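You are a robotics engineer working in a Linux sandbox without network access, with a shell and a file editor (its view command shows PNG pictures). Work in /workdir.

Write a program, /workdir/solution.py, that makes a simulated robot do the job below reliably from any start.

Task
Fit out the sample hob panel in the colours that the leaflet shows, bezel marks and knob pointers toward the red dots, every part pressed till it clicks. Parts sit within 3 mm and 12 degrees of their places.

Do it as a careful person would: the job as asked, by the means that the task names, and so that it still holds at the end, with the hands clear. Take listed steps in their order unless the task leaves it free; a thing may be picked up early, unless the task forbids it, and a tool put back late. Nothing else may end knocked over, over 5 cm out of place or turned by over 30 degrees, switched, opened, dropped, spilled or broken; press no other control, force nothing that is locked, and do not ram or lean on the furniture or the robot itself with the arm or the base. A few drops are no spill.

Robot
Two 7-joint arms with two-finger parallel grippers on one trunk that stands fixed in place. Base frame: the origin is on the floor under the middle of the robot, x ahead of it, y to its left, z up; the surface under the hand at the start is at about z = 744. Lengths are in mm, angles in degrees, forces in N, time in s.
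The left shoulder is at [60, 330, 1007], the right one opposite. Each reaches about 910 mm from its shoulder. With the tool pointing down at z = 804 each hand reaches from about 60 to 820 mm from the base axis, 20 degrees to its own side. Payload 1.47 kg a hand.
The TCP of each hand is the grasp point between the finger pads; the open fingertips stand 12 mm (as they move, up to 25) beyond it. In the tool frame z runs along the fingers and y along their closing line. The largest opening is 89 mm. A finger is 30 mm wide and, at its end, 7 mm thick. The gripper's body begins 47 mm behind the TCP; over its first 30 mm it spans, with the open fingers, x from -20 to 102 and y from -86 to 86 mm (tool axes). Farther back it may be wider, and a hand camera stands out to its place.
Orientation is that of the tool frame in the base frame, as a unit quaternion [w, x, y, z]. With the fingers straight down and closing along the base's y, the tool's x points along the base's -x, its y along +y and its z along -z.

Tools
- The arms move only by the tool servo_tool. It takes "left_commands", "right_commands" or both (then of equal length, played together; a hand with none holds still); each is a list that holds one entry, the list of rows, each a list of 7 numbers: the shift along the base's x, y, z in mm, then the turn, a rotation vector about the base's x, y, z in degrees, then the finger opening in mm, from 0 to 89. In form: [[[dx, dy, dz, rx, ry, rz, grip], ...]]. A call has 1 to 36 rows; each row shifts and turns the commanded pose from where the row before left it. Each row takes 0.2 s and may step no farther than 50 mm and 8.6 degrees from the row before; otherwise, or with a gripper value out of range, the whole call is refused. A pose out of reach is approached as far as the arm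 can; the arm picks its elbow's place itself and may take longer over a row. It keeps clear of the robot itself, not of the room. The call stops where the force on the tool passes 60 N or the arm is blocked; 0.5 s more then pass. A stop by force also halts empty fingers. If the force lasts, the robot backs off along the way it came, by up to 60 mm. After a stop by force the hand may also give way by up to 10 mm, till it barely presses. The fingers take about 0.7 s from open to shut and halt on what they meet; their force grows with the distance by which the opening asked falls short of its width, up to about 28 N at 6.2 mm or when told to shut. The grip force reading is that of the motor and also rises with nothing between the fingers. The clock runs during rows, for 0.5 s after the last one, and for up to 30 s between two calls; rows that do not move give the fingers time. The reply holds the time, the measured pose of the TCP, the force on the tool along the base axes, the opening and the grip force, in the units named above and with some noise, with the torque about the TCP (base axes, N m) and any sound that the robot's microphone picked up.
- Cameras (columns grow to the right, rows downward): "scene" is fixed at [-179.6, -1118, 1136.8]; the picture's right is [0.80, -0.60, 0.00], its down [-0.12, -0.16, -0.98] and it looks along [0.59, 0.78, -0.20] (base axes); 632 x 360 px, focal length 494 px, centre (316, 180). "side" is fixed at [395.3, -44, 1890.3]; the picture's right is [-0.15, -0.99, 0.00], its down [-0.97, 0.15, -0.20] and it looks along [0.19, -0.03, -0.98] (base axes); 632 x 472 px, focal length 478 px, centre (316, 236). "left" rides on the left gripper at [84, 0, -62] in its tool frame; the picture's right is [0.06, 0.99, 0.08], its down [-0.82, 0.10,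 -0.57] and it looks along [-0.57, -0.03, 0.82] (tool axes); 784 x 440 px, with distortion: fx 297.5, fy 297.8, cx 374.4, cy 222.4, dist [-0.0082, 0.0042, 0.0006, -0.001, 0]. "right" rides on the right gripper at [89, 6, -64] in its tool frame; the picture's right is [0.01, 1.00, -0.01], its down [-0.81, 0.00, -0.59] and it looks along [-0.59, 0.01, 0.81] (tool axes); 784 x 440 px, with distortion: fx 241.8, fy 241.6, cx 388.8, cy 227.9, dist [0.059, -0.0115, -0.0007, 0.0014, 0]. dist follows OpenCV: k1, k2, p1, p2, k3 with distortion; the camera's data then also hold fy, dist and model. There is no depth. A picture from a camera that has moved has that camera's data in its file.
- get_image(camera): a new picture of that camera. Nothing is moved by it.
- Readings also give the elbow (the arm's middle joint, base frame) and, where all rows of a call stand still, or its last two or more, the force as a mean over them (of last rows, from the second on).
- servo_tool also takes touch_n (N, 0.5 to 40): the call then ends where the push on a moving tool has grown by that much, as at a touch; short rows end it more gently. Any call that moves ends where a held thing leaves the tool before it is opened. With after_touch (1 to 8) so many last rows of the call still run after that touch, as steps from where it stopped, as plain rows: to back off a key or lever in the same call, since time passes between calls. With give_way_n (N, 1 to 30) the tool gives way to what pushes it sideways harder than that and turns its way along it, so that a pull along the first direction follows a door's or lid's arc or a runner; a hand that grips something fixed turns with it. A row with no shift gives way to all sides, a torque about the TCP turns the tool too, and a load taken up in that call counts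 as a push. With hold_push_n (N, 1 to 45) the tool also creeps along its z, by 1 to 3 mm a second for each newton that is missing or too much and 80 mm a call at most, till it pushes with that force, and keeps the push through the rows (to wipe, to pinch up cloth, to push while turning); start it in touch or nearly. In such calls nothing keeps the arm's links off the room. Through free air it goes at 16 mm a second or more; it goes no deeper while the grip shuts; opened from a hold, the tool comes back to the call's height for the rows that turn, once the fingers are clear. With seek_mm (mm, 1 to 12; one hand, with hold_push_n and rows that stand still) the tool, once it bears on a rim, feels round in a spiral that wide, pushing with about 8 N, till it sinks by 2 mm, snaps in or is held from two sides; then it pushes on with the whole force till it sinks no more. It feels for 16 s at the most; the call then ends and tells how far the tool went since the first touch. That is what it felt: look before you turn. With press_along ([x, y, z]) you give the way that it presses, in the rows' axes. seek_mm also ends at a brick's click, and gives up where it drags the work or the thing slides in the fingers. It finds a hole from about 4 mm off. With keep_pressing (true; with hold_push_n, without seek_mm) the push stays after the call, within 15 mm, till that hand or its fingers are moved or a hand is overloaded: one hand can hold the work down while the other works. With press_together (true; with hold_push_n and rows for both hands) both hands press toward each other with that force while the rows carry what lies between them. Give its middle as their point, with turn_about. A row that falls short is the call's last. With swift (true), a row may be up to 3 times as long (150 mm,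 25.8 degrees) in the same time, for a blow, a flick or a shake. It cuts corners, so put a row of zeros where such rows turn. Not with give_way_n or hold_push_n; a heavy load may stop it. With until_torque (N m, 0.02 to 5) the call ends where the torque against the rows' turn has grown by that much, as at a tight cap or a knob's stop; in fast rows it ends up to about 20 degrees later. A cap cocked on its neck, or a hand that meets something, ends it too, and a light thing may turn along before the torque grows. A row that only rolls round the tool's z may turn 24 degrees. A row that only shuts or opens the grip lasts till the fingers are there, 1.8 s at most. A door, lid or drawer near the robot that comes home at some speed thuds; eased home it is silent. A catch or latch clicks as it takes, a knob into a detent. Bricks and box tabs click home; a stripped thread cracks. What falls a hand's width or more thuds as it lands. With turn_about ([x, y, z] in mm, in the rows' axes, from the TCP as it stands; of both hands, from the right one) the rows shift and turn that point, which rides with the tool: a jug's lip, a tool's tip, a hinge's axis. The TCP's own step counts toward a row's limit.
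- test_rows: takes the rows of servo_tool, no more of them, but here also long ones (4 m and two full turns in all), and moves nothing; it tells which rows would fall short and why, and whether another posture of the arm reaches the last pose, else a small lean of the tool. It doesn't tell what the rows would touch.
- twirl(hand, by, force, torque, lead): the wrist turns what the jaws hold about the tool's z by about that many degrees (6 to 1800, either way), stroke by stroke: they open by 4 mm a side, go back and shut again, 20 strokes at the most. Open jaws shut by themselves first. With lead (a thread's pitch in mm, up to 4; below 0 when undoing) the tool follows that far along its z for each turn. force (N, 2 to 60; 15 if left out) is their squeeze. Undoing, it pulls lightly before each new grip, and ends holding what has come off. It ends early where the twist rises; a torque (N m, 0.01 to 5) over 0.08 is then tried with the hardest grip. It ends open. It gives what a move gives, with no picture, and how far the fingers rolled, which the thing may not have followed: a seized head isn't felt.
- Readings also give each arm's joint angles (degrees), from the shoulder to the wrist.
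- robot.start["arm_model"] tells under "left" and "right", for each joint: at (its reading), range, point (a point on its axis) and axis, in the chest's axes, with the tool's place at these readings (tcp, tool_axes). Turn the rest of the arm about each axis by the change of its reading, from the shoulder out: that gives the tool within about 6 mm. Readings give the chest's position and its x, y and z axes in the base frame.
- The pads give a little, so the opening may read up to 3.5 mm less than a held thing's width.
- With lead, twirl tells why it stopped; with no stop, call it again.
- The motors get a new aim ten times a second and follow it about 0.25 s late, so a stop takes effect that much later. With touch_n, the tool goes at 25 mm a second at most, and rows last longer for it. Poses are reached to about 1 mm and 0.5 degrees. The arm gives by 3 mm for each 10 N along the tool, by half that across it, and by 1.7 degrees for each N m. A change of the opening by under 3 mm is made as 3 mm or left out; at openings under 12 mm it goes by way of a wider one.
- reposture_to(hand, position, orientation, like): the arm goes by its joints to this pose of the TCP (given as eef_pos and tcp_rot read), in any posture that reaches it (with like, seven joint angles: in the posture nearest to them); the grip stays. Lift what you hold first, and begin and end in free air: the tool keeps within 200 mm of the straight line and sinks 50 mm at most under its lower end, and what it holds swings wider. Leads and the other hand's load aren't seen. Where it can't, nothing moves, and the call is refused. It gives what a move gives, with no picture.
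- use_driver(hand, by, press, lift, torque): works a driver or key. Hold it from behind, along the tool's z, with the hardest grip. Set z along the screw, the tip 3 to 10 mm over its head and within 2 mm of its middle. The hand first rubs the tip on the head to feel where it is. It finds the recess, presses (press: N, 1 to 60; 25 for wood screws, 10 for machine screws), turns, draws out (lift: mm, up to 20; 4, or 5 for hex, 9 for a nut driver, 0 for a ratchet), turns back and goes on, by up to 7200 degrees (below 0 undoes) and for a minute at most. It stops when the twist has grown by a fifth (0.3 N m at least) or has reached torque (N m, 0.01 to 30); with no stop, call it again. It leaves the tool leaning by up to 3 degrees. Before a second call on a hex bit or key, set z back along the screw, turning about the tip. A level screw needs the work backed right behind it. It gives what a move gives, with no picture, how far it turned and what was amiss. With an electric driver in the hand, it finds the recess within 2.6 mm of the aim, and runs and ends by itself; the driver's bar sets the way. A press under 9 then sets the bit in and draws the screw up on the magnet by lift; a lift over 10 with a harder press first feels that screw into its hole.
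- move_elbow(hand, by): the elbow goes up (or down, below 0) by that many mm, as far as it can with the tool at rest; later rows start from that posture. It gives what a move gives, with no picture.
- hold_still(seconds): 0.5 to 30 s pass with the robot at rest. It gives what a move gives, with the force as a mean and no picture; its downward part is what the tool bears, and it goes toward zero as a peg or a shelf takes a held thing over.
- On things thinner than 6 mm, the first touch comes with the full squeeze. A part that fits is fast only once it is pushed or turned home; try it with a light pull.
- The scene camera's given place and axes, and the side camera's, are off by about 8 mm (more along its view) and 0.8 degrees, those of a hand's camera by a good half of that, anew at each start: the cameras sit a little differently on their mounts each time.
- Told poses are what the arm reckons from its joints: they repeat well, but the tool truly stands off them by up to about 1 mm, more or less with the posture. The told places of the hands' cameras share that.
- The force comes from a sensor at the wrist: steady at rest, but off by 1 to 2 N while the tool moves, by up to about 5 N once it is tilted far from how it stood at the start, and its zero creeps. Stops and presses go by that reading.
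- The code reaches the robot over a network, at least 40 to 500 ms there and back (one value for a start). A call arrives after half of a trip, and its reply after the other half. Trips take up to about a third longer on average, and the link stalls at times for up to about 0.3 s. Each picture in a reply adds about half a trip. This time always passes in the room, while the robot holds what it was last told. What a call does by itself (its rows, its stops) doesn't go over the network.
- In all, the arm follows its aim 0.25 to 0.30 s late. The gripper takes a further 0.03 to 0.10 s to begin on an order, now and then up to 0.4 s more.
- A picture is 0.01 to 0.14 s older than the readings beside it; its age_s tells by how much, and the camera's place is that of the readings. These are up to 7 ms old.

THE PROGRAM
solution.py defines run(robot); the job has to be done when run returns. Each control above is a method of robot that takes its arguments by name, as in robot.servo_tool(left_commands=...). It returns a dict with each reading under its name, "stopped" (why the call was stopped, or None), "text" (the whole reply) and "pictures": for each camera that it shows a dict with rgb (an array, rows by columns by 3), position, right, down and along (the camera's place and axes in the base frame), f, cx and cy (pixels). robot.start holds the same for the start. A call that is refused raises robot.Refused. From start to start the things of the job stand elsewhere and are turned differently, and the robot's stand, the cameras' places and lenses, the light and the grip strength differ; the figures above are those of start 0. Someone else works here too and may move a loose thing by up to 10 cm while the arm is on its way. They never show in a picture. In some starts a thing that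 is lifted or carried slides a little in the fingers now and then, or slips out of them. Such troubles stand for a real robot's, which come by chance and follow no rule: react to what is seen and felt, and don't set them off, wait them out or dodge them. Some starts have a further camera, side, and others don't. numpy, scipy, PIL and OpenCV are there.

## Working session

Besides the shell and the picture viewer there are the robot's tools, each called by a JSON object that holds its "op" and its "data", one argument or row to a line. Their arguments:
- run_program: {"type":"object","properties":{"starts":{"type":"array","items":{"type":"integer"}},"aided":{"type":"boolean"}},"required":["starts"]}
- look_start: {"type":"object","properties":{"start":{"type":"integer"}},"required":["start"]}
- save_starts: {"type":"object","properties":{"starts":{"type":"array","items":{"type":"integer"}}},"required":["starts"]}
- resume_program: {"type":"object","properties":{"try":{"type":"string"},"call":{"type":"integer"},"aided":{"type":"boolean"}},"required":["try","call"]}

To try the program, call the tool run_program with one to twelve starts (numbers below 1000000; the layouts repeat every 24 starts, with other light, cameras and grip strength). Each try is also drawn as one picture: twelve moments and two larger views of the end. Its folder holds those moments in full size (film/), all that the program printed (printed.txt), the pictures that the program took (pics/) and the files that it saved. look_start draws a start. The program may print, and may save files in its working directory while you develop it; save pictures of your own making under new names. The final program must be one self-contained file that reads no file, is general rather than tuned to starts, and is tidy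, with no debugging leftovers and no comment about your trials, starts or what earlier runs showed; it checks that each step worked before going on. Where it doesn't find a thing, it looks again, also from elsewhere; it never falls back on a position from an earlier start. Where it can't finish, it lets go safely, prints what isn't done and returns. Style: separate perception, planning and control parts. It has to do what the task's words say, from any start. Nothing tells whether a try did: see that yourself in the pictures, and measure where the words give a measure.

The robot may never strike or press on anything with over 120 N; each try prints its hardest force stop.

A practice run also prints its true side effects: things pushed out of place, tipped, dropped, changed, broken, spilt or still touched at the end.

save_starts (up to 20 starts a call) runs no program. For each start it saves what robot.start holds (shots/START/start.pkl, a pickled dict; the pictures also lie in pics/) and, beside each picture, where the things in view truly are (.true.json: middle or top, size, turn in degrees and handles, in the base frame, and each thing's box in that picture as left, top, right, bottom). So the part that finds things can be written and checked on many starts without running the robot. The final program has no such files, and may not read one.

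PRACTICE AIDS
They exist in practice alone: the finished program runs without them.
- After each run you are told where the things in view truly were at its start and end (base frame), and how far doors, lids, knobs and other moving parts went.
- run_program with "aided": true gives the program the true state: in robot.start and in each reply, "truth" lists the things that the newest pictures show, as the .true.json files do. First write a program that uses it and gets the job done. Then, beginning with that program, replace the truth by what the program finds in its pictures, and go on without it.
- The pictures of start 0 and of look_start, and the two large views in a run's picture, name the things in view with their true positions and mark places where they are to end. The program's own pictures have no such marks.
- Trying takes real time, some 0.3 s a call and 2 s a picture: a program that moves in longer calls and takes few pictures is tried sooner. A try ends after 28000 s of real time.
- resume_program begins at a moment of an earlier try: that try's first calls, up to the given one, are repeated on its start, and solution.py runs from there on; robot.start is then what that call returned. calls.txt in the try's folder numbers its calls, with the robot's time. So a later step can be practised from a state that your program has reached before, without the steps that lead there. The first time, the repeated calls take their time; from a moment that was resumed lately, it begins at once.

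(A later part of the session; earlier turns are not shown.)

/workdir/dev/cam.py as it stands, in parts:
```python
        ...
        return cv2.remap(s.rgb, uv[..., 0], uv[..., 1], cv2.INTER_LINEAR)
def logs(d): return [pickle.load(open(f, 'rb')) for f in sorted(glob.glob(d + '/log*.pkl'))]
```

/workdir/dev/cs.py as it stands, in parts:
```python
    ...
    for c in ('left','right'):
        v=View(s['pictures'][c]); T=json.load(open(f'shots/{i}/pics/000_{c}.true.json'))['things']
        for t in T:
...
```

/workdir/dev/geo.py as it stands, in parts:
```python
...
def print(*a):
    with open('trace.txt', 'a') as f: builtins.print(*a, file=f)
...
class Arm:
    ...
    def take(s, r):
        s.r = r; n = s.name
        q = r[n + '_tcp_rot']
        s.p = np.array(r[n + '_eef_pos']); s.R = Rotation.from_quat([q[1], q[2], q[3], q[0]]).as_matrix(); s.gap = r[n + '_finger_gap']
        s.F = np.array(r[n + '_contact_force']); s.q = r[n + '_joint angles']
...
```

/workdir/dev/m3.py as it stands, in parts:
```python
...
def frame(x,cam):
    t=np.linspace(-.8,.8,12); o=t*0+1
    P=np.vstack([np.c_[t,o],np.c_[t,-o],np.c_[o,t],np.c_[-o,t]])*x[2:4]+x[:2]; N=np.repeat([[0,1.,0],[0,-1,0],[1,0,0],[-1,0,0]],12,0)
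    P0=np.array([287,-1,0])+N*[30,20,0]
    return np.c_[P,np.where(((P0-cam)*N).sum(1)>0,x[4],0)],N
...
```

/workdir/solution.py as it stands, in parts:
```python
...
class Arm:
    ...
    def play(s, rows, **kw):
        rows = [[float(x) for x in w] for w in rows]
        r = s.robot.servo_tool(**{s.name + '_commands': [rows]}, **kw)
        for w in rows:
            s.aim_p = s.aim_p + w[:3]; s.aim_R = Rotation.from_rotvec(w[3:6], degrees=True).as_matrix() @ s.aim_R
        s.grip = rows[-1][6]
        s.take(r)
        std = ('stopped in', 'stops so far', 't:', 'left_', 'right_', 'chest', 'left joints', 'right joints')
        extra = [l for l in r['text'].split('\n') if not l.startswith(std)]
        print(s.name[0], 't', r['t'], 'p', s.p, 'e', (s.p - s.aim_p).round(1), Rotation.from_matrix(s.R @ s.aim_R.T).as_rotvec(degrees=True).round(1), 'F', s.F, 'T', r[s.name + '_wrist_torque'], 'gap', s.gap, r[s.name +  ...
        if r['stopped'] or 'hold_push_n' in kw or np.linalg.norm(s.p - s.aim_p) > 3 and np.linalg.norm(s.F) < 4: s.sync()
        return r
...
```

View /workdir/view/a.png

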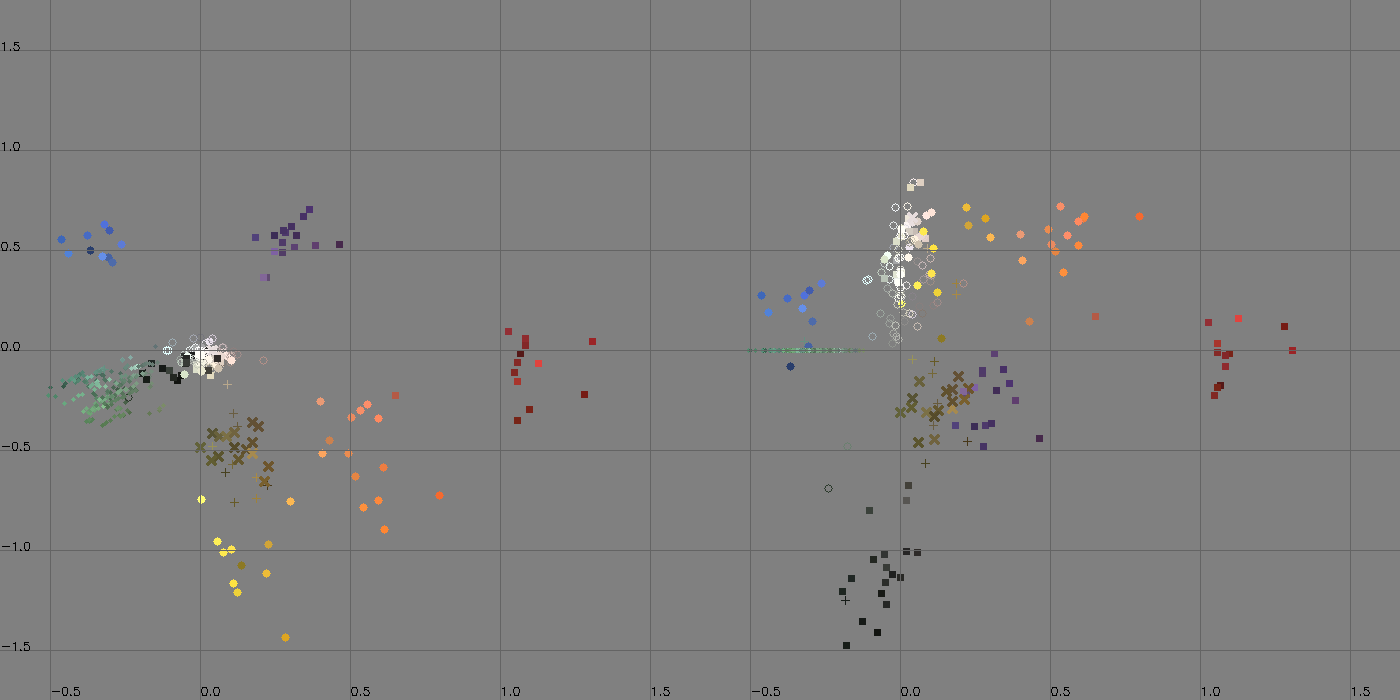

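```bash
cd /workdir; mkdir -p src; cat > src/10_head.py <<'E'
"""Fits out the sample hob panel: bezels, knobs, centre caps, spark key and timer lens.

The file has five parts: the model of the robot and the kit, perception, planning, control
and the job itself. Lengths are in mm, angles in degrees, forces in N, places in the base frame.
"""

import copy
import itertools
import math
from dataclasses import dataclass, field

import cv2
import numpy as np
from scipy import ndimage
from scipy.optimize import least_squares, linear_sum_assignment
from scipy.spatial.transform import Rotation

# ======================================================================================
# Model: the robot, the kit and a little geometry
# ======================================================================================

UP = np.array([0.0, 0.0, 1.0])
SIDE = {"left": 1.0, "right": -1.0}
SHOULDER = {hand: np.array([60.0, 330.0 * side, 1007.0]) for hand, side in SIDE.items()}
ROUGH_TABLE_Z = 742.0
OPEN = 89.0

# The panel at scale 1. Its u runs from spindle 1 along the row, its v toward the red dots.
PANEL_HEIGHT = 22.0
PANEL_U = (-55.0, 357.0)
PANEL_V = 46.0
SPINDLE_U = (0.0, 70.0, 140.0, 210.0)
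SPINDLE_HEIGHT = 21.0
TIMER_U = 280.0
STUD_U = 332.0
RED_DOTS = [(u, 35.55) for u in SPINDLE_U]
NUMERALS = [(-0.28, -36.66), (69.88, -36.42), (140.42, -36.18), (210.45, -36.06)]
PANEL_MARKS = np.array([(u, v, 0.0) for u, v in RED_DOTS + NUMERALS])

LEAFLET_SLOPE = 55.0
LEAFLET_HEIGHT = 275.0


@dataclass(frozen=True)
class Kind:
    """A sort of part, at scale 1."""

    name: str
    profile: tuple      # (radius, height) of its rims; for the lens, half of its width
    width: float        # between the fingers
    grip_height: float  # of the fingertips over its foot
    seat_height: float  # of its foot over the panel's plate once it has clicked
    lead_in: float      # from meeting its seat's rim down to there
    press_gap: float    # finger opening that bears on its top
    length: float = 0.0  # of a part that isn't round
    pointed: bool = False

    @property
    def height(self):
        return max(z for _, z in self.profile)

    @property
    def radius(self):
        return math.hypot(max(r for r, _ in self.profile), self.length / 2)


BEZEL = Kind("bezel", ((27.0, 0.0), (27.0, 9.0)), 54.0, 1.5, 0.0, 8.0, 36.0, pointed=True)
KNOB = Kind("knob", ((20.5, 0.0), (20.5, 2.0), (16.5, 25.8)), 33.0, 7.0, 9.0, 12.0, 19.0,
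            pointed=True)
CAP = Kind("cap", ((10.0, 0.0), (13.2, 7.0), (13.2, 12.3)), 26.4, 6.3, 28.1, 6.7, 0.0)
KEY = Kind("spark key", ((11.0, 0.0), (11.0, 17.2)), 22.0, 4.0, 0.0, 11.5, 0.0)
LENS = Kind("timer lens", ((17.0, 0.0), (17.0, 15.0)), 34.0, 6.0, 0.5, 4.5, 14.0, length=52.0)
BEZEL_BORE = 15.3

# Hue in degrees; None for the colours that have none.
KNOB_COLOURS = {"black": None, "white": None, "red": 357.0, "purple": 266.0}
CAP_COLOURS = {"white": None, "yellow": 48.0, "orange": 17.0, "blue": 221.0}


def wrap(angle, period=360.0):
    return (angle + period / 2) % period - period / 2


def heading(vector):
    return math.degrees(math.atan2(vector[1], vector[0]))


def direction(angle):
    """The level unit vector, or vectors, at a heading."""
    angle = np.radians(angle)
    return np.stack([np.cos(angle), np.sin(angle), np.zeros_like(angle)], axis=-1)


def turn(axis, angle):
    return Rotation.from_euler(axis, angle, degrees=True).as_matrix()


def turn_by(vector):
    return Rotation.from_rotvec(vector, degrees=True).as_matrix()


def turn_between(before, after):
    return Rotation.from_matrix(after @ before.T).as_rotvec(degrees=True)


def at_height(point, z):
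    return np.array([point[0], point[1], z], float)


def level_distance(a, b):
    return math.hypot(a[0] - b[0], a[1] - b[1])


def box_corners(xs, ys, zs):
    return np.array(list(itertools.product(xs, ys, zs)), float)


def level_grid(xs, ys, z=0.0):
    """Points of a level plane, laid out as a picture: x along its rows, y down its columns."""
    x, y = np.meshgrid(xs, ys)
    return np.stack([x, y, np.full(x.shape, z)], axis=-1)


def tool_axes(yaw, lean=0.0):
    """The tool with its camera side at the heading yaw and its fingers leaning that way."""
    return turn("z", yaw) @ turn("y", -lean) @ np.diag([1.0, -1.0, -1.0])


def tip_length(gap):
    """How far the fingertips stand beyond the TCP; they swing on links of 55 mm."""
    return math.sqrt(55.0 ** 2 - (gap / 2 - 9.0) ** 2) - 30.0


def gripper_blocks(gap):
    """The gripper as boxes in the tool frame, each as its ranges of x, y and z."""
    tip, half = tip_length(gap), gap / 2
    blocks = []
    for side in (-1, 1):
        for thickness, near, far in ((7.5, 0, 18), (13.0, 18, 40), (20.0, 40, 50), (34.0, 50, 75)):
            blocks.append(((-15.0, 15.0), (side * half, side * (half + thickness)),
                           (tip - far, tip - near)))
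    return blocks


@dataclass
class Panel:
    origin: np.ndarray  # the foot of spindle 1 on the plate
    yaw: float          # heading of u
    scale: float = 1.0  # of the whole kit

    def to_base(self, points):
        return self.origin + self.scale * np.asarray(points, float) @ turn("z", self.yaw).T

    def from_base(self, points):
        return (np.asarray(points, float) - self.origin) @ turn("z", self.yaw) / self.scale

    @property
    def table_z(self):
        return self.origin[2] - self.scale * PANEL_HEIGHT

    @property
    def middle(self):
        return self.to_base([np.mean(PANEL_U), 0.0, 0.0])

    @property
    def dots_heading(self):
        return self.yaw + 90.0


@dataclass
class Leaflet:
    foot: np.ndarray  # the middle of its lower edge
    yaw: float        # the heading in which it is read, left to right
    width: float

    @property
    def axes(self):
        """To the right, up the sheet and out of it."""
        return turn("z", self.yaw) @ turn("x", LEAFLET_SLOPE)

    def to_base(self, points):
        return self.foot + np.asarray(points, float) @ self.axes.T

    def from_base(self, points):
        return (np.asarray(points, float) - self.foot) @ self.axes

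    @property
    def corners(self):
        length = LEAFLET_HEIGHT / math.sin(math.radians(LEAFLET_SLOPE))
        return self.to_base(box_corners((-self.width / 2, self.width / 2), (0, length), (0,)))

    @property
    def chart(self):
        """The middle of the drawing 'from above'."""
        return self.to_base([0.30 * self.width, 0.17 * self.width, 0.0])


@dataclass(eq=False)
class Part:
    kind: Kind
    foot: np.ndarray    # the point under its middle on what it rests on
    colour: str = ""
    angle: float = None  # heading of its mark, pointer or long side
    score: float = 0.0  # how well the picture matched

    @property
    def name(self):
        return f"{self.colour} {self.kind.name}".strip()


class Trouble(Exception):
    """A step did not work."""


E
cat > src/20_view.py <<'E'
# ======================================================================================
# Perception
# ======================================================================================


def ramp(values, zero, one):
    """A soft threshold: 0 at the first bound, 1 at the second."""
    return np.clip((values - zero) / (one - zero), 0.0, 1.0)


def disc(radius):
    size = 2 * int(round(radius)) + 1
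    return cv2.getStructuringElement(cv2.MORPH_ELLIPSE, (size, size))


def fill_hull(mask, points, value=1):
    hull = cv2.convexHull(np.round(np.clip(points, -4000, 4000) * 16).astype(np.int32))
    cv2.fillConvexPoly(mask, hull, value, shift=4)


class View:
    """A picture of a hand camera, with the place of that camera and of its gripper."""

    def __init__(self, picture, hand, tcp, axes, gap):
        self.hand, self.tcp, self.tool, self.gap = hand, tcp, axes, gap
        self.rgb = np.asarray(picture["rgb"], np.float32)
        self.position = np.array(picture["position"], float)
        told = np.column_stack([picture["right"], picture["down"], picture["along"]])
        self.axes = Rotation.from_matrix(told).as_matrix()
        self.focal = np.array([picture["f"], picture.get("fy", picture["f"])])
        self.centre = np.array([picture["cx"], picture["cy"]])
        self.distortion = np.array(picture.get("dist", np.zeros(5)), float)

    def corrected(self, mount_error, white=None):
        """The same picture with the camera shifted and turned on its mount and its cast removed."""
        view = copy.copy(self)
        view.position = self.position + self.axes @ mount_error[:3]
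        view.axes = self.axes @ turn_by(mount_error[3:])
        if white is not None:
            view.rgb = self.rgb / np.asarray(white, np.float32)
        return view

    def project(self, points):
        local = (np.asarray(points, float) - self.position) @ self.axes
        depth = np.maximum(local[..., 2], 1.0)
        x, y = local[..., 0] / depth, local[..., 1] / depth
        k1, k2, p1, p2, k3 = self.distortion
        r2 = x * x + y * y
        near = r2 < 4.5
        r2 = np.minimum(r2, 4.5)
        radial = 1 + r2 * (k1 + r2 * (k2 + r2 * k3))
        column = x * radial + near * (2 * p1 * x * y + p2 * (r2 + 2 * x * x))
        row = y * radial + near * (2 * p2 * x * y + p1 * (r2 + 2 * y * y))
        return np.stack([column, row], axis=-1) * self.focal + self.centre

    def sample(self, image, grid):
        """What an image of this view holds at a grid of points; zero outside of it."""
        pixels = np.clip(self.project(grid), -10, 4000).astype(np.float32)
        return cv2.remap(image, pixels, None, cv2.INTER_LINEAR)

    def cover(self, solids, margin):
        """1 where none of these convex solids, each given by its corners, is in the picture."""
        mask = np.zeros(self.rgb.shape[:2], np.uint8)
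        steps = np.linspace(0.0, 1.0, 25)[:, None, None, None]
        for corners in solids:
            points = (corners[:, None] * steps + corners[None] * (1 - steps)).reshape(-1, 3)
            local = (points - self.position) @ self.axes
            ahead = local[:, 2] > 0.2 * np.linalg.norm(local, axis=1)
            if ahead.sum() > 2:
                fill_hull(mask, self.project(points[ahead]))
        return 1.0 - cv2.dilate(mask, disc(margin)).astype(np.float32)

    def unhidden(self, margin=3):
        """1 where the gripper doesn't hide the room."""
        blocks = gripper_blocks(self.gap) + [((-40.0, 40.0), (-60.0, 60.0), (-110.0, -45.0))]
        return self.cover([self.tcp + box_corners(*b) @ self.tool.T for b in blocks], margin)


class Hues:
    """How much each pixel of a view looks like the green table or like one sort of surface."""

    def __init__(self, view, margin=3):
        self.seen = view.unhidden(margin)
        logs = np.log(cv2.GaussianBlur(view.rgb, (0, 0), 0.7) + 8.0)
        red, blue = logs[..., 0] - logs[..., 1], logs[..., 2] - logs[..., 1]
        level = logs.max(axis=-1)
        green = (red < -0.13) & (blue < 0.0) & (blue > red - 0.05) & (level > 3.9) & (self.seen > 0)
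        if green.sum() < 2000:
            table_red, table_level = -0.3, np.median(level)
        else:
            table_red, table_level = np.median(red[green]), np.median(level[green])
        level = level - table_level
        ungreen = ramp(red, 0.7 * table_red, 0.3 * table_red)
        self.level = level
        self.cool = ramp(blue, 0.06, 0.26)
        self.warm = ungreen * ramp(np.maximum(red, red - blue), 0.22, 0.38) * (1 - self.cool)
        self.red = ramp(red, 0.25, 0.6) * (red > blue)
        self.warm = np.maximum(self.warm, self.red)
        self.cool = self.cool * (1 - self.red)
        plain = (1 - self.warm) * (1 - self.cool)
        self.dark = ramp(level, -0.42, -0.72) * plain
        self.grey = ungreen * plain * (1 - self.dark)
        self.pale = self.grey * ramp(level, -0.3, -0.1)
        self.table = (1 - ungreen) * (1 - self.cool) * (1 - self.dark)


def plan_view(views, layer, z, step):
    """The mean of one layer of the views' hues over a level plane, and that plane's points."""
    grid = level_grid(np.arange(260.0, 1150.0, step), np.arange(-900.0, 900.0, step), z)
    total = np.zeros(grid.shape[:2], np.float32)
    weights = np.full(grid.shape[:2], 1e-6, np.float32)
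    for view in views:
        hues = Hues(view, margin=14)
        steepness = (view.position[2] - z) / np.linalg.norm(grid - view.position, axis=-1)
        weight = view.sample(hues.seen, grid) * steepness ** 6
        total += weight * view.sample(layer(hues), grid)
        weights += weight
    return total / weights, grid


E
cat > src/30_panel.py <<'E'
# ---- The panel, which also serves to calibrate the hand cameras ----------------------


def find_panel(views):
    """The panel's rough place: a pale plate with four dark bosses and a dark timer."""
    step, z = 4.0, ROUGH_TABLE_Z + PANEL_HEIGHT
    pale, grid = plan_view(views, lambda hues: hues.pale, z, step)
    span = np.arange(-60, 61) * step
    offsets, middle = level_grid(span, span), np.array([np.mean(PANEL_U), 0.0, 0.0])
    best_score, best = 0.45, None
    for yaw in np.arange(-180.0, 180.0, 2.5):
        u, v, _ = np.moveaxis(offsets @ turn("z", yaw) + middle, -1, 0)
        outside = np.maximum(np.abs(u - middle[0]) - np.ptp(PANEL_U) / 2, np.abs(v) - PANEL_V)
        to_boss = np.min([np.hypot(u - s, v) for s in SPINDLE_U], axis=0) - 14.0
        to_dark = np.minimum(to_boss, np.maximum(np.abs(u - TIMER_U) - 29.0, np.abs(v) - 19.0))
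        plate, dark = (outside < -3) & (to_dark > 3), to_dark < -2
        border = (outside > 4) & (outside < 20)
        kernel = plate / plate.sum() - 0.6 * dark / dark.sum() - 0.4 * border / border.sum()
        _, score, _, (column, row) = cv2.minMaxLoc(cv2.filter2D(pale, -1, kernel))
        if score > best_score:
            best_score, best = score, Panel(grid[row, column] - turn("z", yaw) @ middle, yaw)
    return best


def find_mark(view, panel, centre, is_dot, reach):
    """The middle, in the panel's frame, of a red dot or a numeral near a point of the plate."""
    step = 0.4
    span = np.arange(-reach, reach, step)
    grid = centre + level_grid(span, span)
    patch = view.sample(view.rgb, panel.to_base(grid))
    brightness = patch.mean(axis=-1)
    plate = np.percentile(brightness, 70)
    if plate < 60:
        return None
    if is_dot:
        ink = (patch[..., 0] - patch[..., 1]) / plate
        ink -= np.median(ink[brightness >= plate])
    else:
        ink = 1 - brightness / cv2.morphologyEx(brightness + 1, cv2.MORPH_CLOSE, disc(4 / step))
    blocked = cv2.morphologyEx(np.uint8(patch.max(axis=-1) < 0.4 * plate), cv2.MORPH_OPEN,
                               disc(2 / step))
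    blocked[[0, -1]] = blocked[:, [0, -1]] = 1
    blocked = cv2.dilate(blocked, disc(2)) > 0
    labels, count = ndimage.label(ink > 0.22)
    found = []
    for blob in (labels == label for label in range(1, count + 1)):
        extent = np.ptp(grid[blob], axis=0)[:2]
        low, high = ((5.5, 5.5), (10.0, 10.0)) if is_dot else ((5.0, 9.5), (10.5, 13.5))
        if np.all(extent > low) and np.all(extent < high) and not blocked[blob].any():
            weight = (ink - 0.2) * blob
            found.append((grid * weight[..., None]).sum(axis=(0, 1)) / weight.sum())
    return min(found, key=lambda point: np.linalg.norm(point - centre), default=None)


def find_marks(view, panel, reach):
    """The pixels of the panel's dots and numerals in a view, by their index in PANEL_MARKS."""
    found, shift = {}, np.zeros(3)
    for index, mark in enumerate(PANEL_MARKS):
        is_dot = index < len(RED_DOTS)
        if index == len(RED_DOTS) and found:
            shift = np.median([point - PANEL_MARKS[i] for i, point in found.items()], axis=0)
        ray = panel.to_base(mark) - view.position
        if -ray[2] > 0.45 * np.linalg.norm(ray):
            point = find_mark(view, panel, mark + shift, is_dot, reach if is_dot else 12.0)
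            if point is not None:
                found[index] = point
    return {index: view.project(panel.to_base(point)) for index, point in found.items()}


def calibrate(views, panel):
    """Fits the panel's place and scale and each camera's error on its mount to the views."""
    errors = {hand: np.zeros(6) for hand in SIDE}
    spread = np.tile([5.0, 5.0, 5.0, 0.5, 0.5, 0.5], 2)

    def unpack(x):
        return Panel(x[:3], x[3], x[4] / 100), dict(zip(SIDE, x[5:].reshape(2, 6)))

    def misses(x, sightings):
        trial, trial_errors = unpack(x)
        marks = trial.to_base(PANEL_MARKS)
        pixels = [view.corrected(trial_errors[view.hand]).project(marks[list(found)])
                  - list(found.values()) for view, found in sightings if found]
        return np.concatenate([*(p.ravel() for p in pixels), 0.3 * x[5:] / spread,
                               [0.03 * (x[4] - 100), 0.02 * (trial.table_z - ROUGH_TABLE_Z)]])

    for reach, tolerance in ((26.0, 2.0), (16.0, 0.5), (11.0, 0.3)):
        sightings = [(view, find_marks(view.corrected(errors[view.hand]), panel, reach))
                     for view in views]
        guess = np.concatenate([panel.origin, [panel.yaw, 100 * panel.scale], *errors.values()])
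        fit = least_squares(misses, guess, args=(sightings,), loss="soft_l1", f_scale=tolerance)
        panel, errors = unpack(fit.x)
    counts = {hand: sum(len(found) for view, found in sightings if view.hand == hand)
              for hand in SIDE}
    return panel, errors, counts, float(np.median(np.abs(fit.fun)))


def plate_tint(views, panel):
    """The colour cast of a camera, taken from the panel's grey plate."""
    spots = panel.to_base(level_grid([35.0, 105.0, 175.0], np.linspace(-36.0, 36.0, 9)))
    colours = np.concatenate([view.sample(view.rgb, spots).reshape(-1, 3) for view in views])
    colours = colours[(colours.min(axis=1) > 80) & (colours.max(axis=1) < 248)]
    if len(colours) < 10:
        return np.ones(3)
    return np.median(colours / colours.mean(axis=1, keepdims=True), axis=0)


E
cat > src/40_leaflet.py <<'E'
# ---- The leaflet ----------------------------------------------------------------------


def find_leaflet(views, panel):
    """The leaflet, by the edge on which its big pale sheet stands behind the panel."""
    step = 3.0
    pale, grid = plan_view(views, lambda hues: hues.pale, panel.table_z, step)
    behind = panel.from_base(grid)[..., 1] * np.sign(direction(panel.dots_heading)[0]) > 90
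    sheet = cv2.morphologyEx(np.uint8((pale > 0.5) & behind), cv2.MORPH_CLOSE, disc(1))
    sheet = cv2.morphologyEx(np.uint8(ndimage.binary_fill_holes(sheet)), cv2.MORPH_OPEN,
                             np.ones((25, 7), np.uint8))
    labels, count = ndimage.label(sheet)
    if not count:
        return None
    sheet = labels == 1 + np.argmax(np.bincount(labels.ravel())[1:])
    rows = np.flatnonzero(sheet.any(axis=1))
    front = grid[rows, sheet[rows].argmax(axis=1)]
    lines = [(a, np.cross(UP, b - a) / np.linalg.norm(b - a))
             for a, b in itertools.combinations(front[::8], 2)]
    if not lines:
        return None
    edge = front[max((np.abs((front - a) @ normal) < 5.0 for a, normal in lines), key=np.sum)]
    slope, offset = np.polyfit(edge[:, 1], edge[:, 0], 1)
    right, left = (np.array([slope * y + offset, y, panel.table_z]) for y in edge[[0, -1], 1])
    width = level_distance(left, right)
    return Leaflet((left + right) / 2, heading(right - left), width) if 340 < width < 540 else None


E
cat > dev/lib.py <<'E'
import glob, pickle, json, time, sys, os
exec(''.join(open(f).read() for f in sorted(glob.glob('/workdir/src/*.py'))))
np.set_printoptions(suppress=True, precision=2, linewidth=200)
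def logs(d): return [pickle.load(open(f, 'rb')) for f in sorted(glob.glob(d + '/log*.pkl'))]
def mkview(l): return View(l['pic'], l['hand'], l['p'], l['R'], l['gap'])
def startviews(i):
    s = pickle.load(open(f'/workdir/shots/{i}/start.pkl', 'rb'))
    return [View(s['pictures'][h], h, np.array(s[h + '_eef_pos']), Rotation.from_quat(np.roll(s[h + '_tcp_rot'], -1)).as_matrix(), s[h + '_finger_gap']) for h in SIDE]
def bgr(a): return np.ascontiguousarray(np.clip(a, 0, 255).astype(np.uint8)[..., ::-1])
def sheet(ims, cols, out='/workdir/view/a.png'):
    ims = list(ims); h = max(i.shape[0] for i in ims); w = max(i.shape[1] for i in ims)
    ims = [cv2.copyMakeBorder(i, 0, h - i.shape[0], 0, w - i.shape[1], 0) for i in ims]
    while len(ims) % cols: ims.append(ims[0] * 0)
    cv2.imwrite(out, np.vstack([np.hstack(ims[r:r + cols]) for r in range(0, len(ims), cols)]))
def label(im, t, p=(2, 11), c=(0, 255, 255)): cv2.putText(im, str(t), (int(p[0]), int(p[1])), 0, .4, c, 1); return im
E
cat > dev/t1.py <<'E'
exec(open('dev/lib.py').read())
for i in range(24):
    V=startviews(i); t=time.time(); p=find_panel(V)
    if p is None: print(i,None); continue
    p2,e,c,r=calibrate(V,p)
    lf=find_leaflet(V,p2)
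    reach=[min(level_distance(p2.to_base([u,0,0]),SHOULDER[h]) for h in SIDE) for u in (0,70,140,210,280,332)]
    print(i,p.origin.round(),p.yaw,'->',p2.origin.round(),round(p2.yaw,1),round(p2.scale,3),list(c.values()),round(r,2),'reach',round(max(reach)),lf and (lf.foot.round(),round(lf.yaw),round(lf.width)))
L=[l for l in logs('runs/005_start0') if l['tag']=='cal']; V=[mkview(l) for l in L]
for sub in (range(16),(0,3,6,13,14),(7,9,11,13,14),(1,5,7,9,11,13,14,15)):
    t=time.time(); p,e,c,r=calibrate([V[i+k] for i in sub for k in (0,16)],Panel(np.array([608,95,764.]),-90)); print(p,e,c,round(r,2),round(time.time()-t,1))
E
python3 dev/t1.py
```

```text
0 [607.  83. 764.] -92.5 -> [607.  85. 761.] -92.3 1.033 [8, 5] 0.08 reach 630 (array([865., -14., 738.]), -93, 442)
1 [629. 243. 764.] -87.5 -> [630. 238. 762.] -86.8 0.98 [0, 3] 0.0 reach 655 None
2 [559. 182. 764.] -85.0 -> [565. 180. 765.] -88.2 0.976 [8, 2] 0.08 reach 596 None
3 [567. 214. 764.] -85.0 -> [558. 224. 770.] -83.8 1.044 [7, 7] 0.06 reach 614 (array([815.,  69., 747.]), -85, 434)
4 [602. 329. 764.] -80.0 -> [611. 334. 764.] -83.3 1.0 [0, 0] 0.0 reach 674 (array([886., 198., 742.]), -83, 429)
5 [555. 146. 764.] -85.0 -> [558. 149. 758.] -85.0 1.008 [3, 2] 0.04 reach 603 (array([826.,   6., 736.]), -90, 432)
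6 [648. 210. 764.] -97.5 -> [650. 208. 760.] -97.0 0.948 [0, 5] 0.04 reach 650 (array([893., -38., 739.]), -95, 418)
7 [589. 150. 764.] -95.0 -> [589. 153. 763.] -95.2 1.015 [8, 8] 0.07 reach 606 None
8 [618.  97. 764.] -80.0 -> [616. 101. 765.] -80.3 1.036 [2, 4] 0.07 reach 648 (array([871., -38., 742.]), -80, 393)
9 [561. 239. 764.] -87.5 -> [566. 250. 761.] -88.1 1.07 [8, 8] 0.06 reach 597 (array([832.,  86., 738.]), -91, 453)
10 [577.  54. 764.] -95.0 -> [576.  51. 763.] -94.6 0.986 [8, 6] 0.05 reach 598 None
11 [619. 294. 764.] -85.0 -> [623. 296. 767.] -85.4 1.036 [7, 0] 0.03 reach 669 (array([898.,  82., 744.]), -87, 436)
12 [568. 119. 764.] -90.0 -> [569. 109. 761.] -89.6 0.953 [0, 4] 0.04 reach 595 (array([ 818., -102.,  740.]), -88, 348)
13 [556. 167. 764.] -90.0 -> [568. 164. 748.] -90.5 0.978 [8, 7] 0.07 reach 590 (array([813.,  69., 727.]), -88, 426)
14 [661. -97. 764.] -102.5 -> [ 656. -106.  765.] -102.9 0.972 [4, 4] 0.05 reach 637 (array([ 895., -250.,  744.]), -101, 443)
15 [573. 163. 764.] -87.5 -> [576. 163. 762.] -86.6 0.97 [7, 0] 0.03 reach 605 (array([823.,  -9., 740.]), -72, 359)
16 [587.  47. 764.] -92.5 -> [588.  52. 758.] -91.9 1.038 [4, 1] 0.03 reach 610 (array([837., -32., 735.]), -87, 441)
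17 [604. 270. 764.] -82.5 -> [577. 267. 764.] -73.7 1.0 [0, 1] 0.0 reach 680 (array([885., 152., 742.]), -76, 343)
18 [555. 310. 764.] -85.0 -> [563. 302. 761.] -85.6 0.958 [7, 0] 0.05 reach 614 (array([835., 128., 740.]), -82, 397)
19 [607. 211. 764.] -92.5 -> [603. 210. 763.] -91.4 0.962 [6, 5] 0.05 reach 628 (array([889.,  90., 742.]), -95, 379)
20 [665.  23. 764.] -102.5 -> [663.  20. 764.] -102.8 0.991 [5, 5] 0.05 reach 678 (array([ 876., -238.,  742.]), -102, 359)
21 [567. 214. 764.] -85.0 -> [566. 221. 767.] -85.2 1.038 [5, 0] 0.02 reach 618 (array([855., 160., 745.]), -86, 406)
22 None
23 [592. 310. 764.] -82.5 -> [594. 311. 766.] -83.6 1.007 [1, 8] 0.02 reach 649 (array([852., 159., 744.]), -85, 452)
Panel(origin=array([603.  ,  89.57, 766.94]), yaw=np.float64(-92.10590054479755), scale=np.float64(1.0249637034607284)) {'left': array([ 0.59, -0.64, -7.01,  0.35,  0.13, -0.16]), 'right': array([ 4.15,  5.33, -0.39,  0.33,  0.16,  0.05])} {'left': 117, 'right': 117} 0.17 1.4
Panel(origin=array([602.96,  89.56, 766.61]), yaw=np.float64(-92.05055419011225), scale=np.float64(1.024826315316564)) {'left': array([ 0.46, -0.54, -6.71,  0.42,  0.17, -0.2 ]), 'right': array([ 3.79,  5.22, -0.05,  0.36,  0.22,  0.03])} {'left': 38, 'right': 40} 0.14 0.5
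Panel(origin=array([602.88,  89.51, 766.61]), yaw=np.float64(-92.04371671823456), scale=np.float64(1.0249034589558184)) {'left': array([ 0.48, -0.98, -6.62,  0.28,  0.17, -0.19]), 'right': array([ 3.98,  5.37, -0.04,  0.4 ,  0.2 ,  0.02])} {'left': 37, 'right': 38} 0.17 0.5
Panel(origin=array([602.94,  89.54, 766.79]), yaw=np.float64(-92.07823649660722), scale=np.float64(1.024998663570321)) {'left': array([ 0.43, -0.7 , -6.82,  0.35,  0.18, -0.17]), 'right': array([ 4.02,  5.24, -0.24,  0.33,  0.19,  0.04])} {'left': 58, 'right': 58} 0.16 0.7
```

```bash
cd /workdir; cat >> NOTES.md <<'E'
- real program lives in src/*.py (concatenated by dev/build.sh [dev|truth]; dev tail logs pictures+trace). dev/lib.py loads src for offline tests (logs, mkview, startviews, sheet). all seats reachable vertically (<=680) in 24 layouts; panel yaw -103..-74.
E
cat > src/50_parts.py <<'E'
# ---- The loose parts ------------------------------------------------------------------

GOOD_MATCH = 0.55


class Patch:
    """A small square of a level plane as one view shows it, on which outlines can be drawn."""

    def __init__(self, view, centre, reach, step):
        self.view, self.centre, self.step = view, centre, step
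        self.half = int(reach / step)
        span = np.arange(-self.half, self.half + 1) * step
        pixels = view.project(centre + level_grid(span, span))
        self.pixels = np.clip(pixels, -10, 4000).astype(np.float32)

    def sample(self, image):
        return cv2.remap(image, self.pixels, None, cv2.INTER_LINEAR)

    def outline(self, points):
        """The mask of what a convex solid through these points covers."""
        rays = points - self.view.position
        hits = self.view.position + rays * (self.centre[2] - self.view.position[2]) / rays[:, 2:]
        mask = np.zeros(self.pixels.shape[:2], np.uint8)
        fill_hull(mask, (hits - self.centre)[:, :2] / self.step + self.half)
        return mask

    def around(self, mask, width):
        return cv2.dilate(mask, disc(width / self.step)) - mask

    def mean_under(self, mask, layer, seen, play):
        """The layer's mean under the mask for each shift within the play, and the share seen."""
        n = int(play / self.step)
        kernel = np.float32(mask[n:-n, n:-n])
        total = cv2.matchTemplate(layer * seen, kernel, cv2.TM_CCORR)
        count = cv2.matchTemplate(seen, kernel, cv2.TM_CCORR)
        return total / np.maximum(count, 1.0), count / max(kernel.sum(), 1.0)

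    def best_shift(self, scores):
        """The best score and its shift, between the steps."""
        top = scores.max()
        row, column = ndimage.center_of_mass(np.maximum(scores - top + 0.015, 0.0))
        middle = scores.shape[0] // 2
        return float(top), np.array([column - middle, row - middle, 0.0]) * self.step


def rim(radius, z):
    return radius * direction(np.arange(0.0, 360.0, 10.0)) + z * UP


def body_points(kind, angle=0.0):
    """Points at scale 1 whose hull is an upright part with its foot at the origin."""
    if kind.length:
        half_length, half_width = kind.length / 2, kind.width / 2
        corners = box_corners((-half_length, half_length), (-half_width, half_width),
                              (0.0, kind.height))
        return corners @ turn("z", angle).T
    return np.concatenate([rim(radius, z) for radius, z in kind.profile])


def surface_layers(hues):
    """For each look that a part can have, how much each pixel fits it."""
    dim = hues.dark + hues.grey - hues.pale
    return {"grey": hues.grey, "dim": dim, "warm": hues.warm, "cool": hues.cool,
            "ringed": dim + hues.warm, "amber": hues.warm * (1 - hues.red * 0.4) + 0.8 * hues.pale}


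LOOKS = {"grey": (BEZEL, KNOB, CAP), "dim": (KNOB,), "warm": (KNOB, CAP), "cool": (KNOB, CAP),
         "ringed": (KEY,), "amber": (LENS,)}


def hue_of(rgb):
    return float(cv2.cvtColor(np.float32([[rgb]]) / 255, cv2.COLOR_RGB2HSV)[0, 0, 0])


class PartFinder:
    """Matches the outlines of the kit's parts against one view."""

    def __init__(self, view, scale, hidden=()):
        self.view, self.scale = view, scale
        self.hues = Hues(view)
        self.layers = surface_layers(self.hues)
        self.seen = self.hues.seen * view.cover(hidden, 2)

    def blobs(self, look, grid, allowed, step):
        """The middles of the patches of one look that are wide enough to be a part."""
        mask = (self.view.sample(self.layers[look] * self.seen, grid) > 0.5) & allowed
        if look == "grey":
            mask = ndimage.binary_fill_holes(cv2.morphologyEx(np.uint8(mask), cv2.MORPH_CLOSE,
                                                              disc(2)))
        depth = cv2.GaussianBlur(cv2.distanceTransform(np.uint8(mask), cv2.DIST_L2, 5), (0, 0), 2)
        peaks = (depth == cv2.dilate(depth, disc(16 / step))) & (depth * step > 4.5)
        return grid[peaks & (depth * step < 40)]

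    def match(self, kind, look, foot, angles, play, step):
        """The best place and turn of an upright part near a point, and its colour there."""
        scale = self.scale
        patch = Patch(self.view, foot + scale * kind.height * UP, 2.0 * kind.radius + 8 + play, step)
        seen, layer = patch.sample(self.seen), patch.sample(self.layers[look])

        def outline(points):
            return patch.outline(foot + scale * points)

        def contrast(inside, outside, values):
            fill, share = patch.mean_under(inside, values, seen, play)
            spill, _ = patch.mean_under(outside, values, seen, play)
            return (fill - spill) * ramp(share, 0.3, 0.7)

        results = []
        for angle in angles:
            points = body_points(kind, angle)
            inside = whole = outline(points)
            outside = patch.around(whole, 4.0)
            if kind in (BEZEL, LENS):
                inside = outline(points[points[:, 2] == kind.height])
                outside = patch.around(inside, 4.0)
            if kind is BEZEL:
                bore = outline(rim(BEZEL_BORE, kind.height))
                inside, outside = inside - bore, outside + bore
            if kind is LENS:
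                outside = patch.around(whole, 4.0)
            scores = contrast(inside, outside, layer)
            if kind is KEY:
                ring = outline(rim(7.3, kind.height)) - outline(rim(4.8, kind.height))
                marked = contrast(ring, whole - ring, patch.sample(self.hues.warm))
                scores = (0.7 * scores + 0.4 * marked) * ramp(marked, 0.05, 0.25)
            results.append((*patch.best_shift(scores), angle, inside))
        score, shift, angle, inside = max(results, key=lambda result: result[0])
        weight = (inside * layer * seen)[..., None] + 1e-9
        colour = (patch.sample(self.view.rgb) * weight).sum(axis=(0, 1)) / weight.sum()
        return Part(kind, foot + shift, angle=angle, score=score), colour

    def identify(self, kind, look, foot, palette):
        """The part of this kind and look near a point, or None."""
        part, _ = self.match(kind, look, foot, np.arange(0.0, 180.0, 15.0) if kind.length else [0.0],
                             12.0, 1.2)
        if part.score < GOOD_MATCH - 0.12:
            return None
        angles = part.angle + np.arange(-9.0, 9.1, 1.5) if kind.length else [0.0]
        part, colour = self.match(kind, look, part.foot, angles, 3.0, 0.5)
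        names = palette.get(kind, {})
        if names and look in ("grey", "dim"):
            part.colour = "white" if look == "grey" else "black"
        elif names:
            part.hue = hue_of(colour)
            part.colour = min((name for name in names if names[name] is not None),
                              key=lambda name: abs(wrap(names[name] - part.hue)))
        if not kind.length:
            part.angle = self.mark_angle(part) if kind.pointed else None
        return part if part.score >= GOOD_MATCH else None

    def find_all(self, table_z, on_table, palette):
        """All upright parts that the view shows well on the part of the table that is asked for."""
        step, height = 2.0, self.view.position[2] - table_z
        span = np.arange(-1.5 * height, 1.5 * height, step)
        grid = at_height(self.view.position, table_z + 12.0) + level_grid(span, span)
        allowed = on_table(grid) & (np.hypot(span[:, None], span) < 1.5 * height)
        candidates = [self.identify(kind, look, at_height(blob, table_z), palette)
                      for look, kinds in LOOKS.items()
                      for blob in self.blobs(look, grid, allowed, step) for kind in kinds]
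        parts = []
        for part in sorted(filter(None, candidates), key=lambda p: -p.score - p.kind.radius / 100):
            if all(level_distance(part.foot, other.foot)
                   > 0.4 * (part.kind.width + other.kind.width) for other in parts):
                parts.append(part)
        return [part for part in parts if self.shows(part)]

    def shows(self, part):
        """Whether the part's place and a margin round it lie in plain sight."""
        if level_distance(part.foot, self.view.position) > 1.3 * (self.view.position - part.foot)[2]:
            return False
        edge = part.foot + self.scale * rim(part.kind.radius + 4, part.kind.height / 2)
        return self.view.sample(self.hues.seen, edge[None]).mean() > 0.85

    def is_bare(self, part):
        """Whether the view shows nothing but table where the part should be."""
        top = part.foot + self.scale * rim(0.4 * part.kind.width, part.kind.height)
        bare = self.view.sample(self.hues.table * self.seen, top[None])
        return self.shows(part) and bare.mean() > 0.8

    def mark_angle(self, part):
        return self.bezel_mark(part) if part.kind is BEZEL else self.knob_pointer(part)

    def bezel_mark(self, part):
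        """The heading of the red triangle on a bezel's top, or None."""
        angles = np.arange(360.0)
        grid = np.linspace(19.0, 24.5, 8)[:, None, None] * direction(angles) + BEZEL.height * UP
        grid = part.foot + self.scale * grid
        rgb = self.view.sample(self.view.rgb, grid)
        redness = ((rgb[..., 0] - rgb[..., 1]) * self.view.sample(self.hues.seen, grid)).mean(axis=0)
        redness = ndimage.gaussian_filter1d(redness - np.median(redness), 4, mode="wrap")
        return float(angles[redness.argmax()]) if redness.max() > 8 else None

    def knob_pointer(self, part):
        """The heading of a knob's pointer, which is dark on the white knob and else white."""
        patch = Patch(self.view, part.foot + self.scale * KNOB.height * UP, 44.0, 0.5)
        if part.colour == "white":
            layer = ramp(self.hues.level, -0.1, -0.5) * (1 - self.hues.table)
        else:
            layer = self.hues.pale
        evidence = patch.sample((layer - 0.3) * self.hues.seen)
        body = patch.outline(part.foot + self.scale * np.concatenate([rim(17.0, 2.0),
                                                                      rim(16.5, KNOB.height)]))
        rib = box_corners((16.5, 20.3), (-2.0, 2.0), (4.0, 26.4))
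        tab = box_corners((14.0, 20.3), (-2.0, 2.0), (26.4,))
        toward_camera = heading(self.view.position - part.foot)
        angles, scores = np.arange(0.0, 360.0, 1.5), []
        for angle in angles:
            side, top = (patch.outline(part.foot + self.scale * corners @ turn("z", angle).T)
                         for corners in (rib, tab))
            if abs(wrap(angle - toward_camera)) > 90:
                side &= 1 - body
            scores.append((evidence * (side | top)).sum() + (evidence * top).sum())
        scores = ndimage.gaussian_filter1d(scores, 1.0, mode="wrap") * patch.step ** 2
        return float(angles[scores.argmax()]) if scores.max() > 2 else None


E
cat > src/60_plan.py <<'E'
# ======================================================================================
# Planning
# ======================================================================================

ARM_REACH = 632.0   # from the shoulder to the wrist, short of the full stretch
MAX_ROLL = 150.0    # of the last joint, short of its end
LEANS = (0.0, 15.0, 25.0, 35.0, 45.0, 55.0, 65.0)


@dataclass
class Stance:
    """A pose of the tool with its closing line level."""

    position: np.ndarray
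    yaw: float
    lean: float = 0.0

    @property
    def axes(self):
        return tool_axes(self.yaw, self.lean)

    def shifted(self, shift):
        return Stance(self.position + shift, self.yaw, self.lean)

    def at_height(self, z):
        return Stance(at_height(self.position, z), self.yaw, self.lean)


@dataclass(eq=False)
class Seat:
    kind: Kind
    u: float
    colour: str = ""
    under: "Seat" = None  # the seat that has to be filled first
    filled: bool = False
    clicked: bool = False

    @property
    def name(self):
        place = f" at place {SPINDLE_U.index(self.u) + 1}" if self.u in SPINDLE_U else ""
        return f"{self.colour} {self.kind.name}{place}".strip()


@dataclass
class Grasp:
    stance: Stance
    width: float
    opening: float


def plan_steps(knob_colours, cap_colours):
    """The seats, grouped in the leaflet's steps."""
    bezels = [Seat(BEZEL, u) for u in SPINDLE_U]
    knobs = [Seat(KNOB, seat.u, colour, seat) for seat, colour in zip(bezels, knob_colours)]
    caps = [Seat(CAP, seat.u, colour, seat) for seat, colour in zip(knobs, cap_colours)]
    return [bezels, knobs, caps, [Seat(KEY, STUD_U), Seat(LENS, TIMER_U)]]


def azimuth(hand, point):
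    return heading(np.asarray(point)[:2] - SHOULDER[hand][:2])


def roll_of(hand, stance):
    """The last joint's angle, roughly: zero with the camera on the side away from the shoulder."""
    return wrap(stance.yaw - azimuth(hand, stance.position))


def stretch(hand, stance):
    """How far the wrist stands from the shoulder."""
    along = stance.axes[:, 2]
    flange = stance.position - 247.0 * along - SHOULDER[hand]
    ahead = flange @ along
    return math.hypot(ahead, np.linalg.norm(flange - ahead * along) - 76.0)


def in_reach(hand, stance, spare=0.0):
    return (230.0 < stretch(hand, stance) < ARM_REACH - spare
            and abs(roll_of(hand, stance)) <= MAX_ROLL
            and SIDE[hand] * stance.position[1] > -270.0)


def parking(hand):
    return Stance(np.array([330.0, 570.0 * SIDE[hand], 1030.0]), 20.0 * SIDE[hand])


def gripper_points(gap):
    """Points on the gripper's outside, in the tool frame."""
    points = [box_corners(np.linspace(*xs, 7), ys, np.linspace(*zs, 3))
              for xs, ys, zs in gripper_blocks(gap)]
    points.append(box_corners((-38.0, 38.0), (-60.0, 0.0, 60.0), (-47.0, -150.0)))
    points.append(box_corners((60.0, 85.0, 112.0), (-35.0, 0.0, 35.0), (-47.0, -110.0)))
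    return np.concatenate(points)


@dataclass
class World:
    """What is known of the table."""

    panel: Panel
    leaflet: Leaflet
    parts: list = field(default_factory=list)
    seats: list = field(default_factory=list)
    palette: dict = field(default_factory=lambda: {KNOB: dict(KNOB_COLOURS), CAP: dict(CAP_COLOURS)})

    @property
    def scale(self):
        return self.panel.scale

    @property
    def table_z(self):
        return self.panel.table_z

    def foot_of(self, seat):
        return self.panel.to_base([seat.u, 0.0, seat.kind.seat_height])

    def on_table(self, points):
        """Which points lie on the work table, in front of the leaflet."""
        along, behind, _ = np.moveaxis((points - self.leaflet.foot) @ turn("z", self.leaflet.yaw),
                                       -1, 0)
        beside = np.abs(along) > self.leaflet.width / 2
        return ((behind < np.where(beside, 120.0, 0.0)) & (points[..., 0] > 270.0)
                & (np.linalg.norm((points - self.panel.middle)[..., :2], axis=-1) < 680.0))

    def posts(self):
        """What stands on the panel, as the foot, radius and height of upright cylinders."""
        shapes = [(u, 0.0, 3.0, SPINDLE_HEIGHT) for u in SPINDLE_U] + [(STUD_U, 0.0, 4.0, 11.0)]
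        shapes += [(u, 0.0, 15.0, 8.0) for u in SPINDLE_U]
        shapes += [(seat.u, seat.kind.seat_height, seat.kind.radius, seat.kind.height)
                   for seat in self.seats if seat.filled]
        return [(self.panel.to_base([u, 0.0, z]), self.scale * radius, self.scale * height)
                for u, z, radius, height in shapes]

    def fixtures(self):
        """The panel, what is on it and the leaflet, as convex solids that hide the table."""
        box = box_corners(PANEL_U, (-PANEL_V, PANEL_V), (-PANEL_HEIGHT, 0.0))
        posts = [foot + np.concatenate([rim(radius, 0.0)[::4], rim(radius, height)[::4]])
                 for foot, radius, height in self.posts()]
        return [self.panel.to_base(box), self.leaflet.corners, *posts]

    def clearance(self, points, ignore=None):
        """The distance of each point from the nearest thing on the table."""
        def apart(*gaps):
            gaps = np.array(gaps)
            return np.linalg.norm(np.maximum(gaps, 0.0), axis=0) + np.minimum(gaps.max(axis=0), 0.0)

        u, v, w = self.panel.from_base(points).T
        across, _, out = self.leaflet.from_base(points).T
        distances = [self.scale * apart(PANEL_U[0] - u, u - PANEL_U[1], np.abs(v) - PANEL_V, w),
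                     apart(np.abs(across) - self.leaflet.width / 2, out) - 5.0]
        cylinders = self.posts()
        for part in self.parts:
            if part is ignore:
                continue
            if part.kind.length:
                x, y, z = ((points - part.foot) @ turn("z", part.angle) / self.scale).T
                distances.append(self.scale * apart(np.abs(x) - part.kind.length / 2,
                                                    np.abs(y) - part.kind.width / 2,
                                                    z - part.kind.height))
            else:
                cylinders.append((part.foot, self.scale * part.kind.radius,
                                  self.scale * part.kind.height))
        for foot, radius, height in cylinders:
            offset = points - foot
            distances.append(apart(np.hypot(offset[:, 0], offset[:, 1]) - radius,
                                   offset[:, 2] - height))
        return np.min(distances, axis=0)

    def free_height(self, start, end, radius=60.0):
        """The top of the highest thing near the straight way between two points."""
        way = np.linspace(start, end, 30)[:, :2]
        tops = [foot[2] + height for foot, size, height in self.posts()
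                if np.linalg.norm(way - foot[:2], axis=1).min() < size + radius]
        return max([self.table_z + self.scale * (KNOB.height + 2.0), *tops])

    def observe(self, view):
        """Takes in what a view shows of the loose parts, and returns the parts seen."""
        finder = PartFinder(view, self.scale, self.fixtures())
        seen = finder.find_all(self.table_z, self.on_table, self.palette)
        kept = []
        for old in self.parts:
            rivals = [new for new in seen if level_distance(new.foot, old.foot)
                      < 0.4 * (new.kind.width + old.kind.width)]
            if rivals and all(new.name != old.name and new.score < old.score for new in rivals):
                seen = [new for new in seen if new not in rivals]
                kept.append(old)
            elif not rivals and not finder.is_bare(old):
                kept.append(old)
        self.parts = kept + seen
        return seen

    def parts_for(self, seat):
        return [part for part in self.parts if (part.kind, part.colour) == (seat.kind, seat.colour)]


def hands_over(point, spare=0.0):
    """The hands that reach a point with the fingers straight down, the nearer one first."""
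    hands = sorted(SIDE, key=lambda hand: level_distance(point, SHOULDER[hand]))
    return [hand for hand in hands
            if in_reach(hand, Stance(point + 70.0 * UP, azimuth(hand, point)), spare)]


def fitting_hands(world, part, seat):
    """The hands that can take a part straight from where it lies to its seat."""
    return [hand for hand in hands_over(world.foot_of(seat)) if hand in hands_over(part.foot, 4.0)]


def choose_task(world, seats, busy_hand):
    """The seat to fill next and the part for it, with the fewest hand-overs and changes of hand."""
    parts = list({part: None for seat in seats for part in world.parts_for(seat)})
    costs = np.full((len(seats), len(parts)), 1e6)
    for (i, seat), (j, part) in itertools.product(enumerate(seats), enumerate(parts)):
        if part in world.parts_for(seat):
            costs[i, j] = (level_distance(part.foot, world.foot_of(seat)) - 5000 * part.score
                           + 1000 * (not fitting_hands(world, part, seat)))
    tasks = [(seats[i], parts[j]) for i, j in zip(*linear_sum_assignment(costs)) if costs[i, j] < 1e6]

    def effort(task):
        seat, part = task
        nearest = min(SIDE, key=lambda hand: level_distance(part.foot, SHOULDER[hand]))
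        return busy_hand not in (fitting_hands(world, part, seat) or [nearest])

    return min(tasks, key=effort, default=(seats[0], None))


def seat_yaws(world, kind, grasp_yaw, part_angle):
    """The tool's yaws that turn a part, gripped like this, the right way on its seat."""
    if kind.length:
        return world.panel.yaw + grasp_yaw - part_angle + np.array([0.0, 180.0])
    if kind.pointed:
        return np.array([world.panel.dots_heading + grasp_yaw - part_angle])
    across = np.array([0.0, 15.0, -15.0, 180.0, 165.0, -165.0])
    return world.panel.dots_heading + across + (90.0 if kind is KEY else 0.0)


def choose_seat_yaw(world, hand, seat, grasp_yaw, part_angle):
    """The easiest of those yaws, and the roll that it takes."""
    ahead = azimuth(hand, world.foot_of(seat))
    yaw = min(seat_yaws(world, seat.kind, grasp_yaw, part_angle), key=lambda y: abs(wrap(y - ahead)))
    return yaw, wrap(yaw - ahead)


def grasp_stance(world, part, yaw, lean, width):
    """The tool's pose that has the pads at the part's middle and the fingertips off the table."""
    axes = tool_axes(yaw, lean)
    if lean:
        corner = part.foot + 2.0 * UP - math.copysign(3.0, lean) * direction(yaw)
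        return Stance(corner - axes @ [-math.copysign(14.0, lean), 0.0, tip_length(width)], yaw, lean)
    return Stance(part.foot + (world.scale * part.kind.grip_height + tip_length(width)) * UP, yaw)


def grasp_turns(part):
    """The tool's yaws against a part's own angle, each with the width gripped and a cost."""
    kind = part.kind
    if kind.length:
        return [(0.0, kind.width, 0.0), (180.0, kind.width, 0.0),
                (90.0, kind.length, 4.0), (-90.0, kind.length, 4.0)]
    turns = np.arange(-180.0, 180.0, 10.0)
    sideways = np.abs(wrap(turns, 180.0)) * (part.angle is not None)
    limit = 40.0 if kind is KNOB else 90.0
    return [(t, kind.width, (s / limit) ** 2) for t, s in zip(turns, sideways) if s <= limit]


def plan_grasp(world, hand, part, present_yaw, seat=None):
    """The best clear grasp: upright and fit for the seat, or without one, leaning if need be."""
    angle = part.angle or 0.0
    for lean in LEANS[:1] if seat else LEANS:
        options = []
        turns = grasp_turns(part)
        if lean and part.kind is KNOB:
            turns = [(t, part.kind.width, 3.0 * (abs(wrap(t, 180.0)) > 40.0))
                     for t in np.arange(-180.0, 180.0, 10.0)]
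        for offset, width, cost in turns:
            width = width * world.scale
            stance = grasp_stance(world, part, wrap(angle + offset), lean, width)
            if not (in_reach(hand, stance) and in_reach(hand, stance.shifted(60.0 * UP))):
                continue
            rolls = [roll_of(hand, stance)]
            if seat and not (part.kind.pointed and part.angle is None):
                rolls.append(choose_seat_yaw(world, hand, seat, stance.yaw, angle)[1])
            if abs(rolls[-1]) > MAX_ROLL:
                continue
            cost += sum((roll / 110.0) ** 4 for roll in rolls) + abs(rolls[0] - rolls[-1]) / 300.0
            cost += min(abs(wrap(stance.yaw - present_yaw)), 30.0) / 30.0
            for margin in (6.0, 3.5):
                opening = width + 2 * margin + (4.0 if part.kind is KNOB else 0.0)
                points = stance.position + gripper_points(opening) @ stance.axes.T
                room = world.clearance(points, ignore=part).min()
                if room > 1.0:
                    options.append((cost + 12.0 / room + (6.0 - margin), Grasp(stance, width, opening)))
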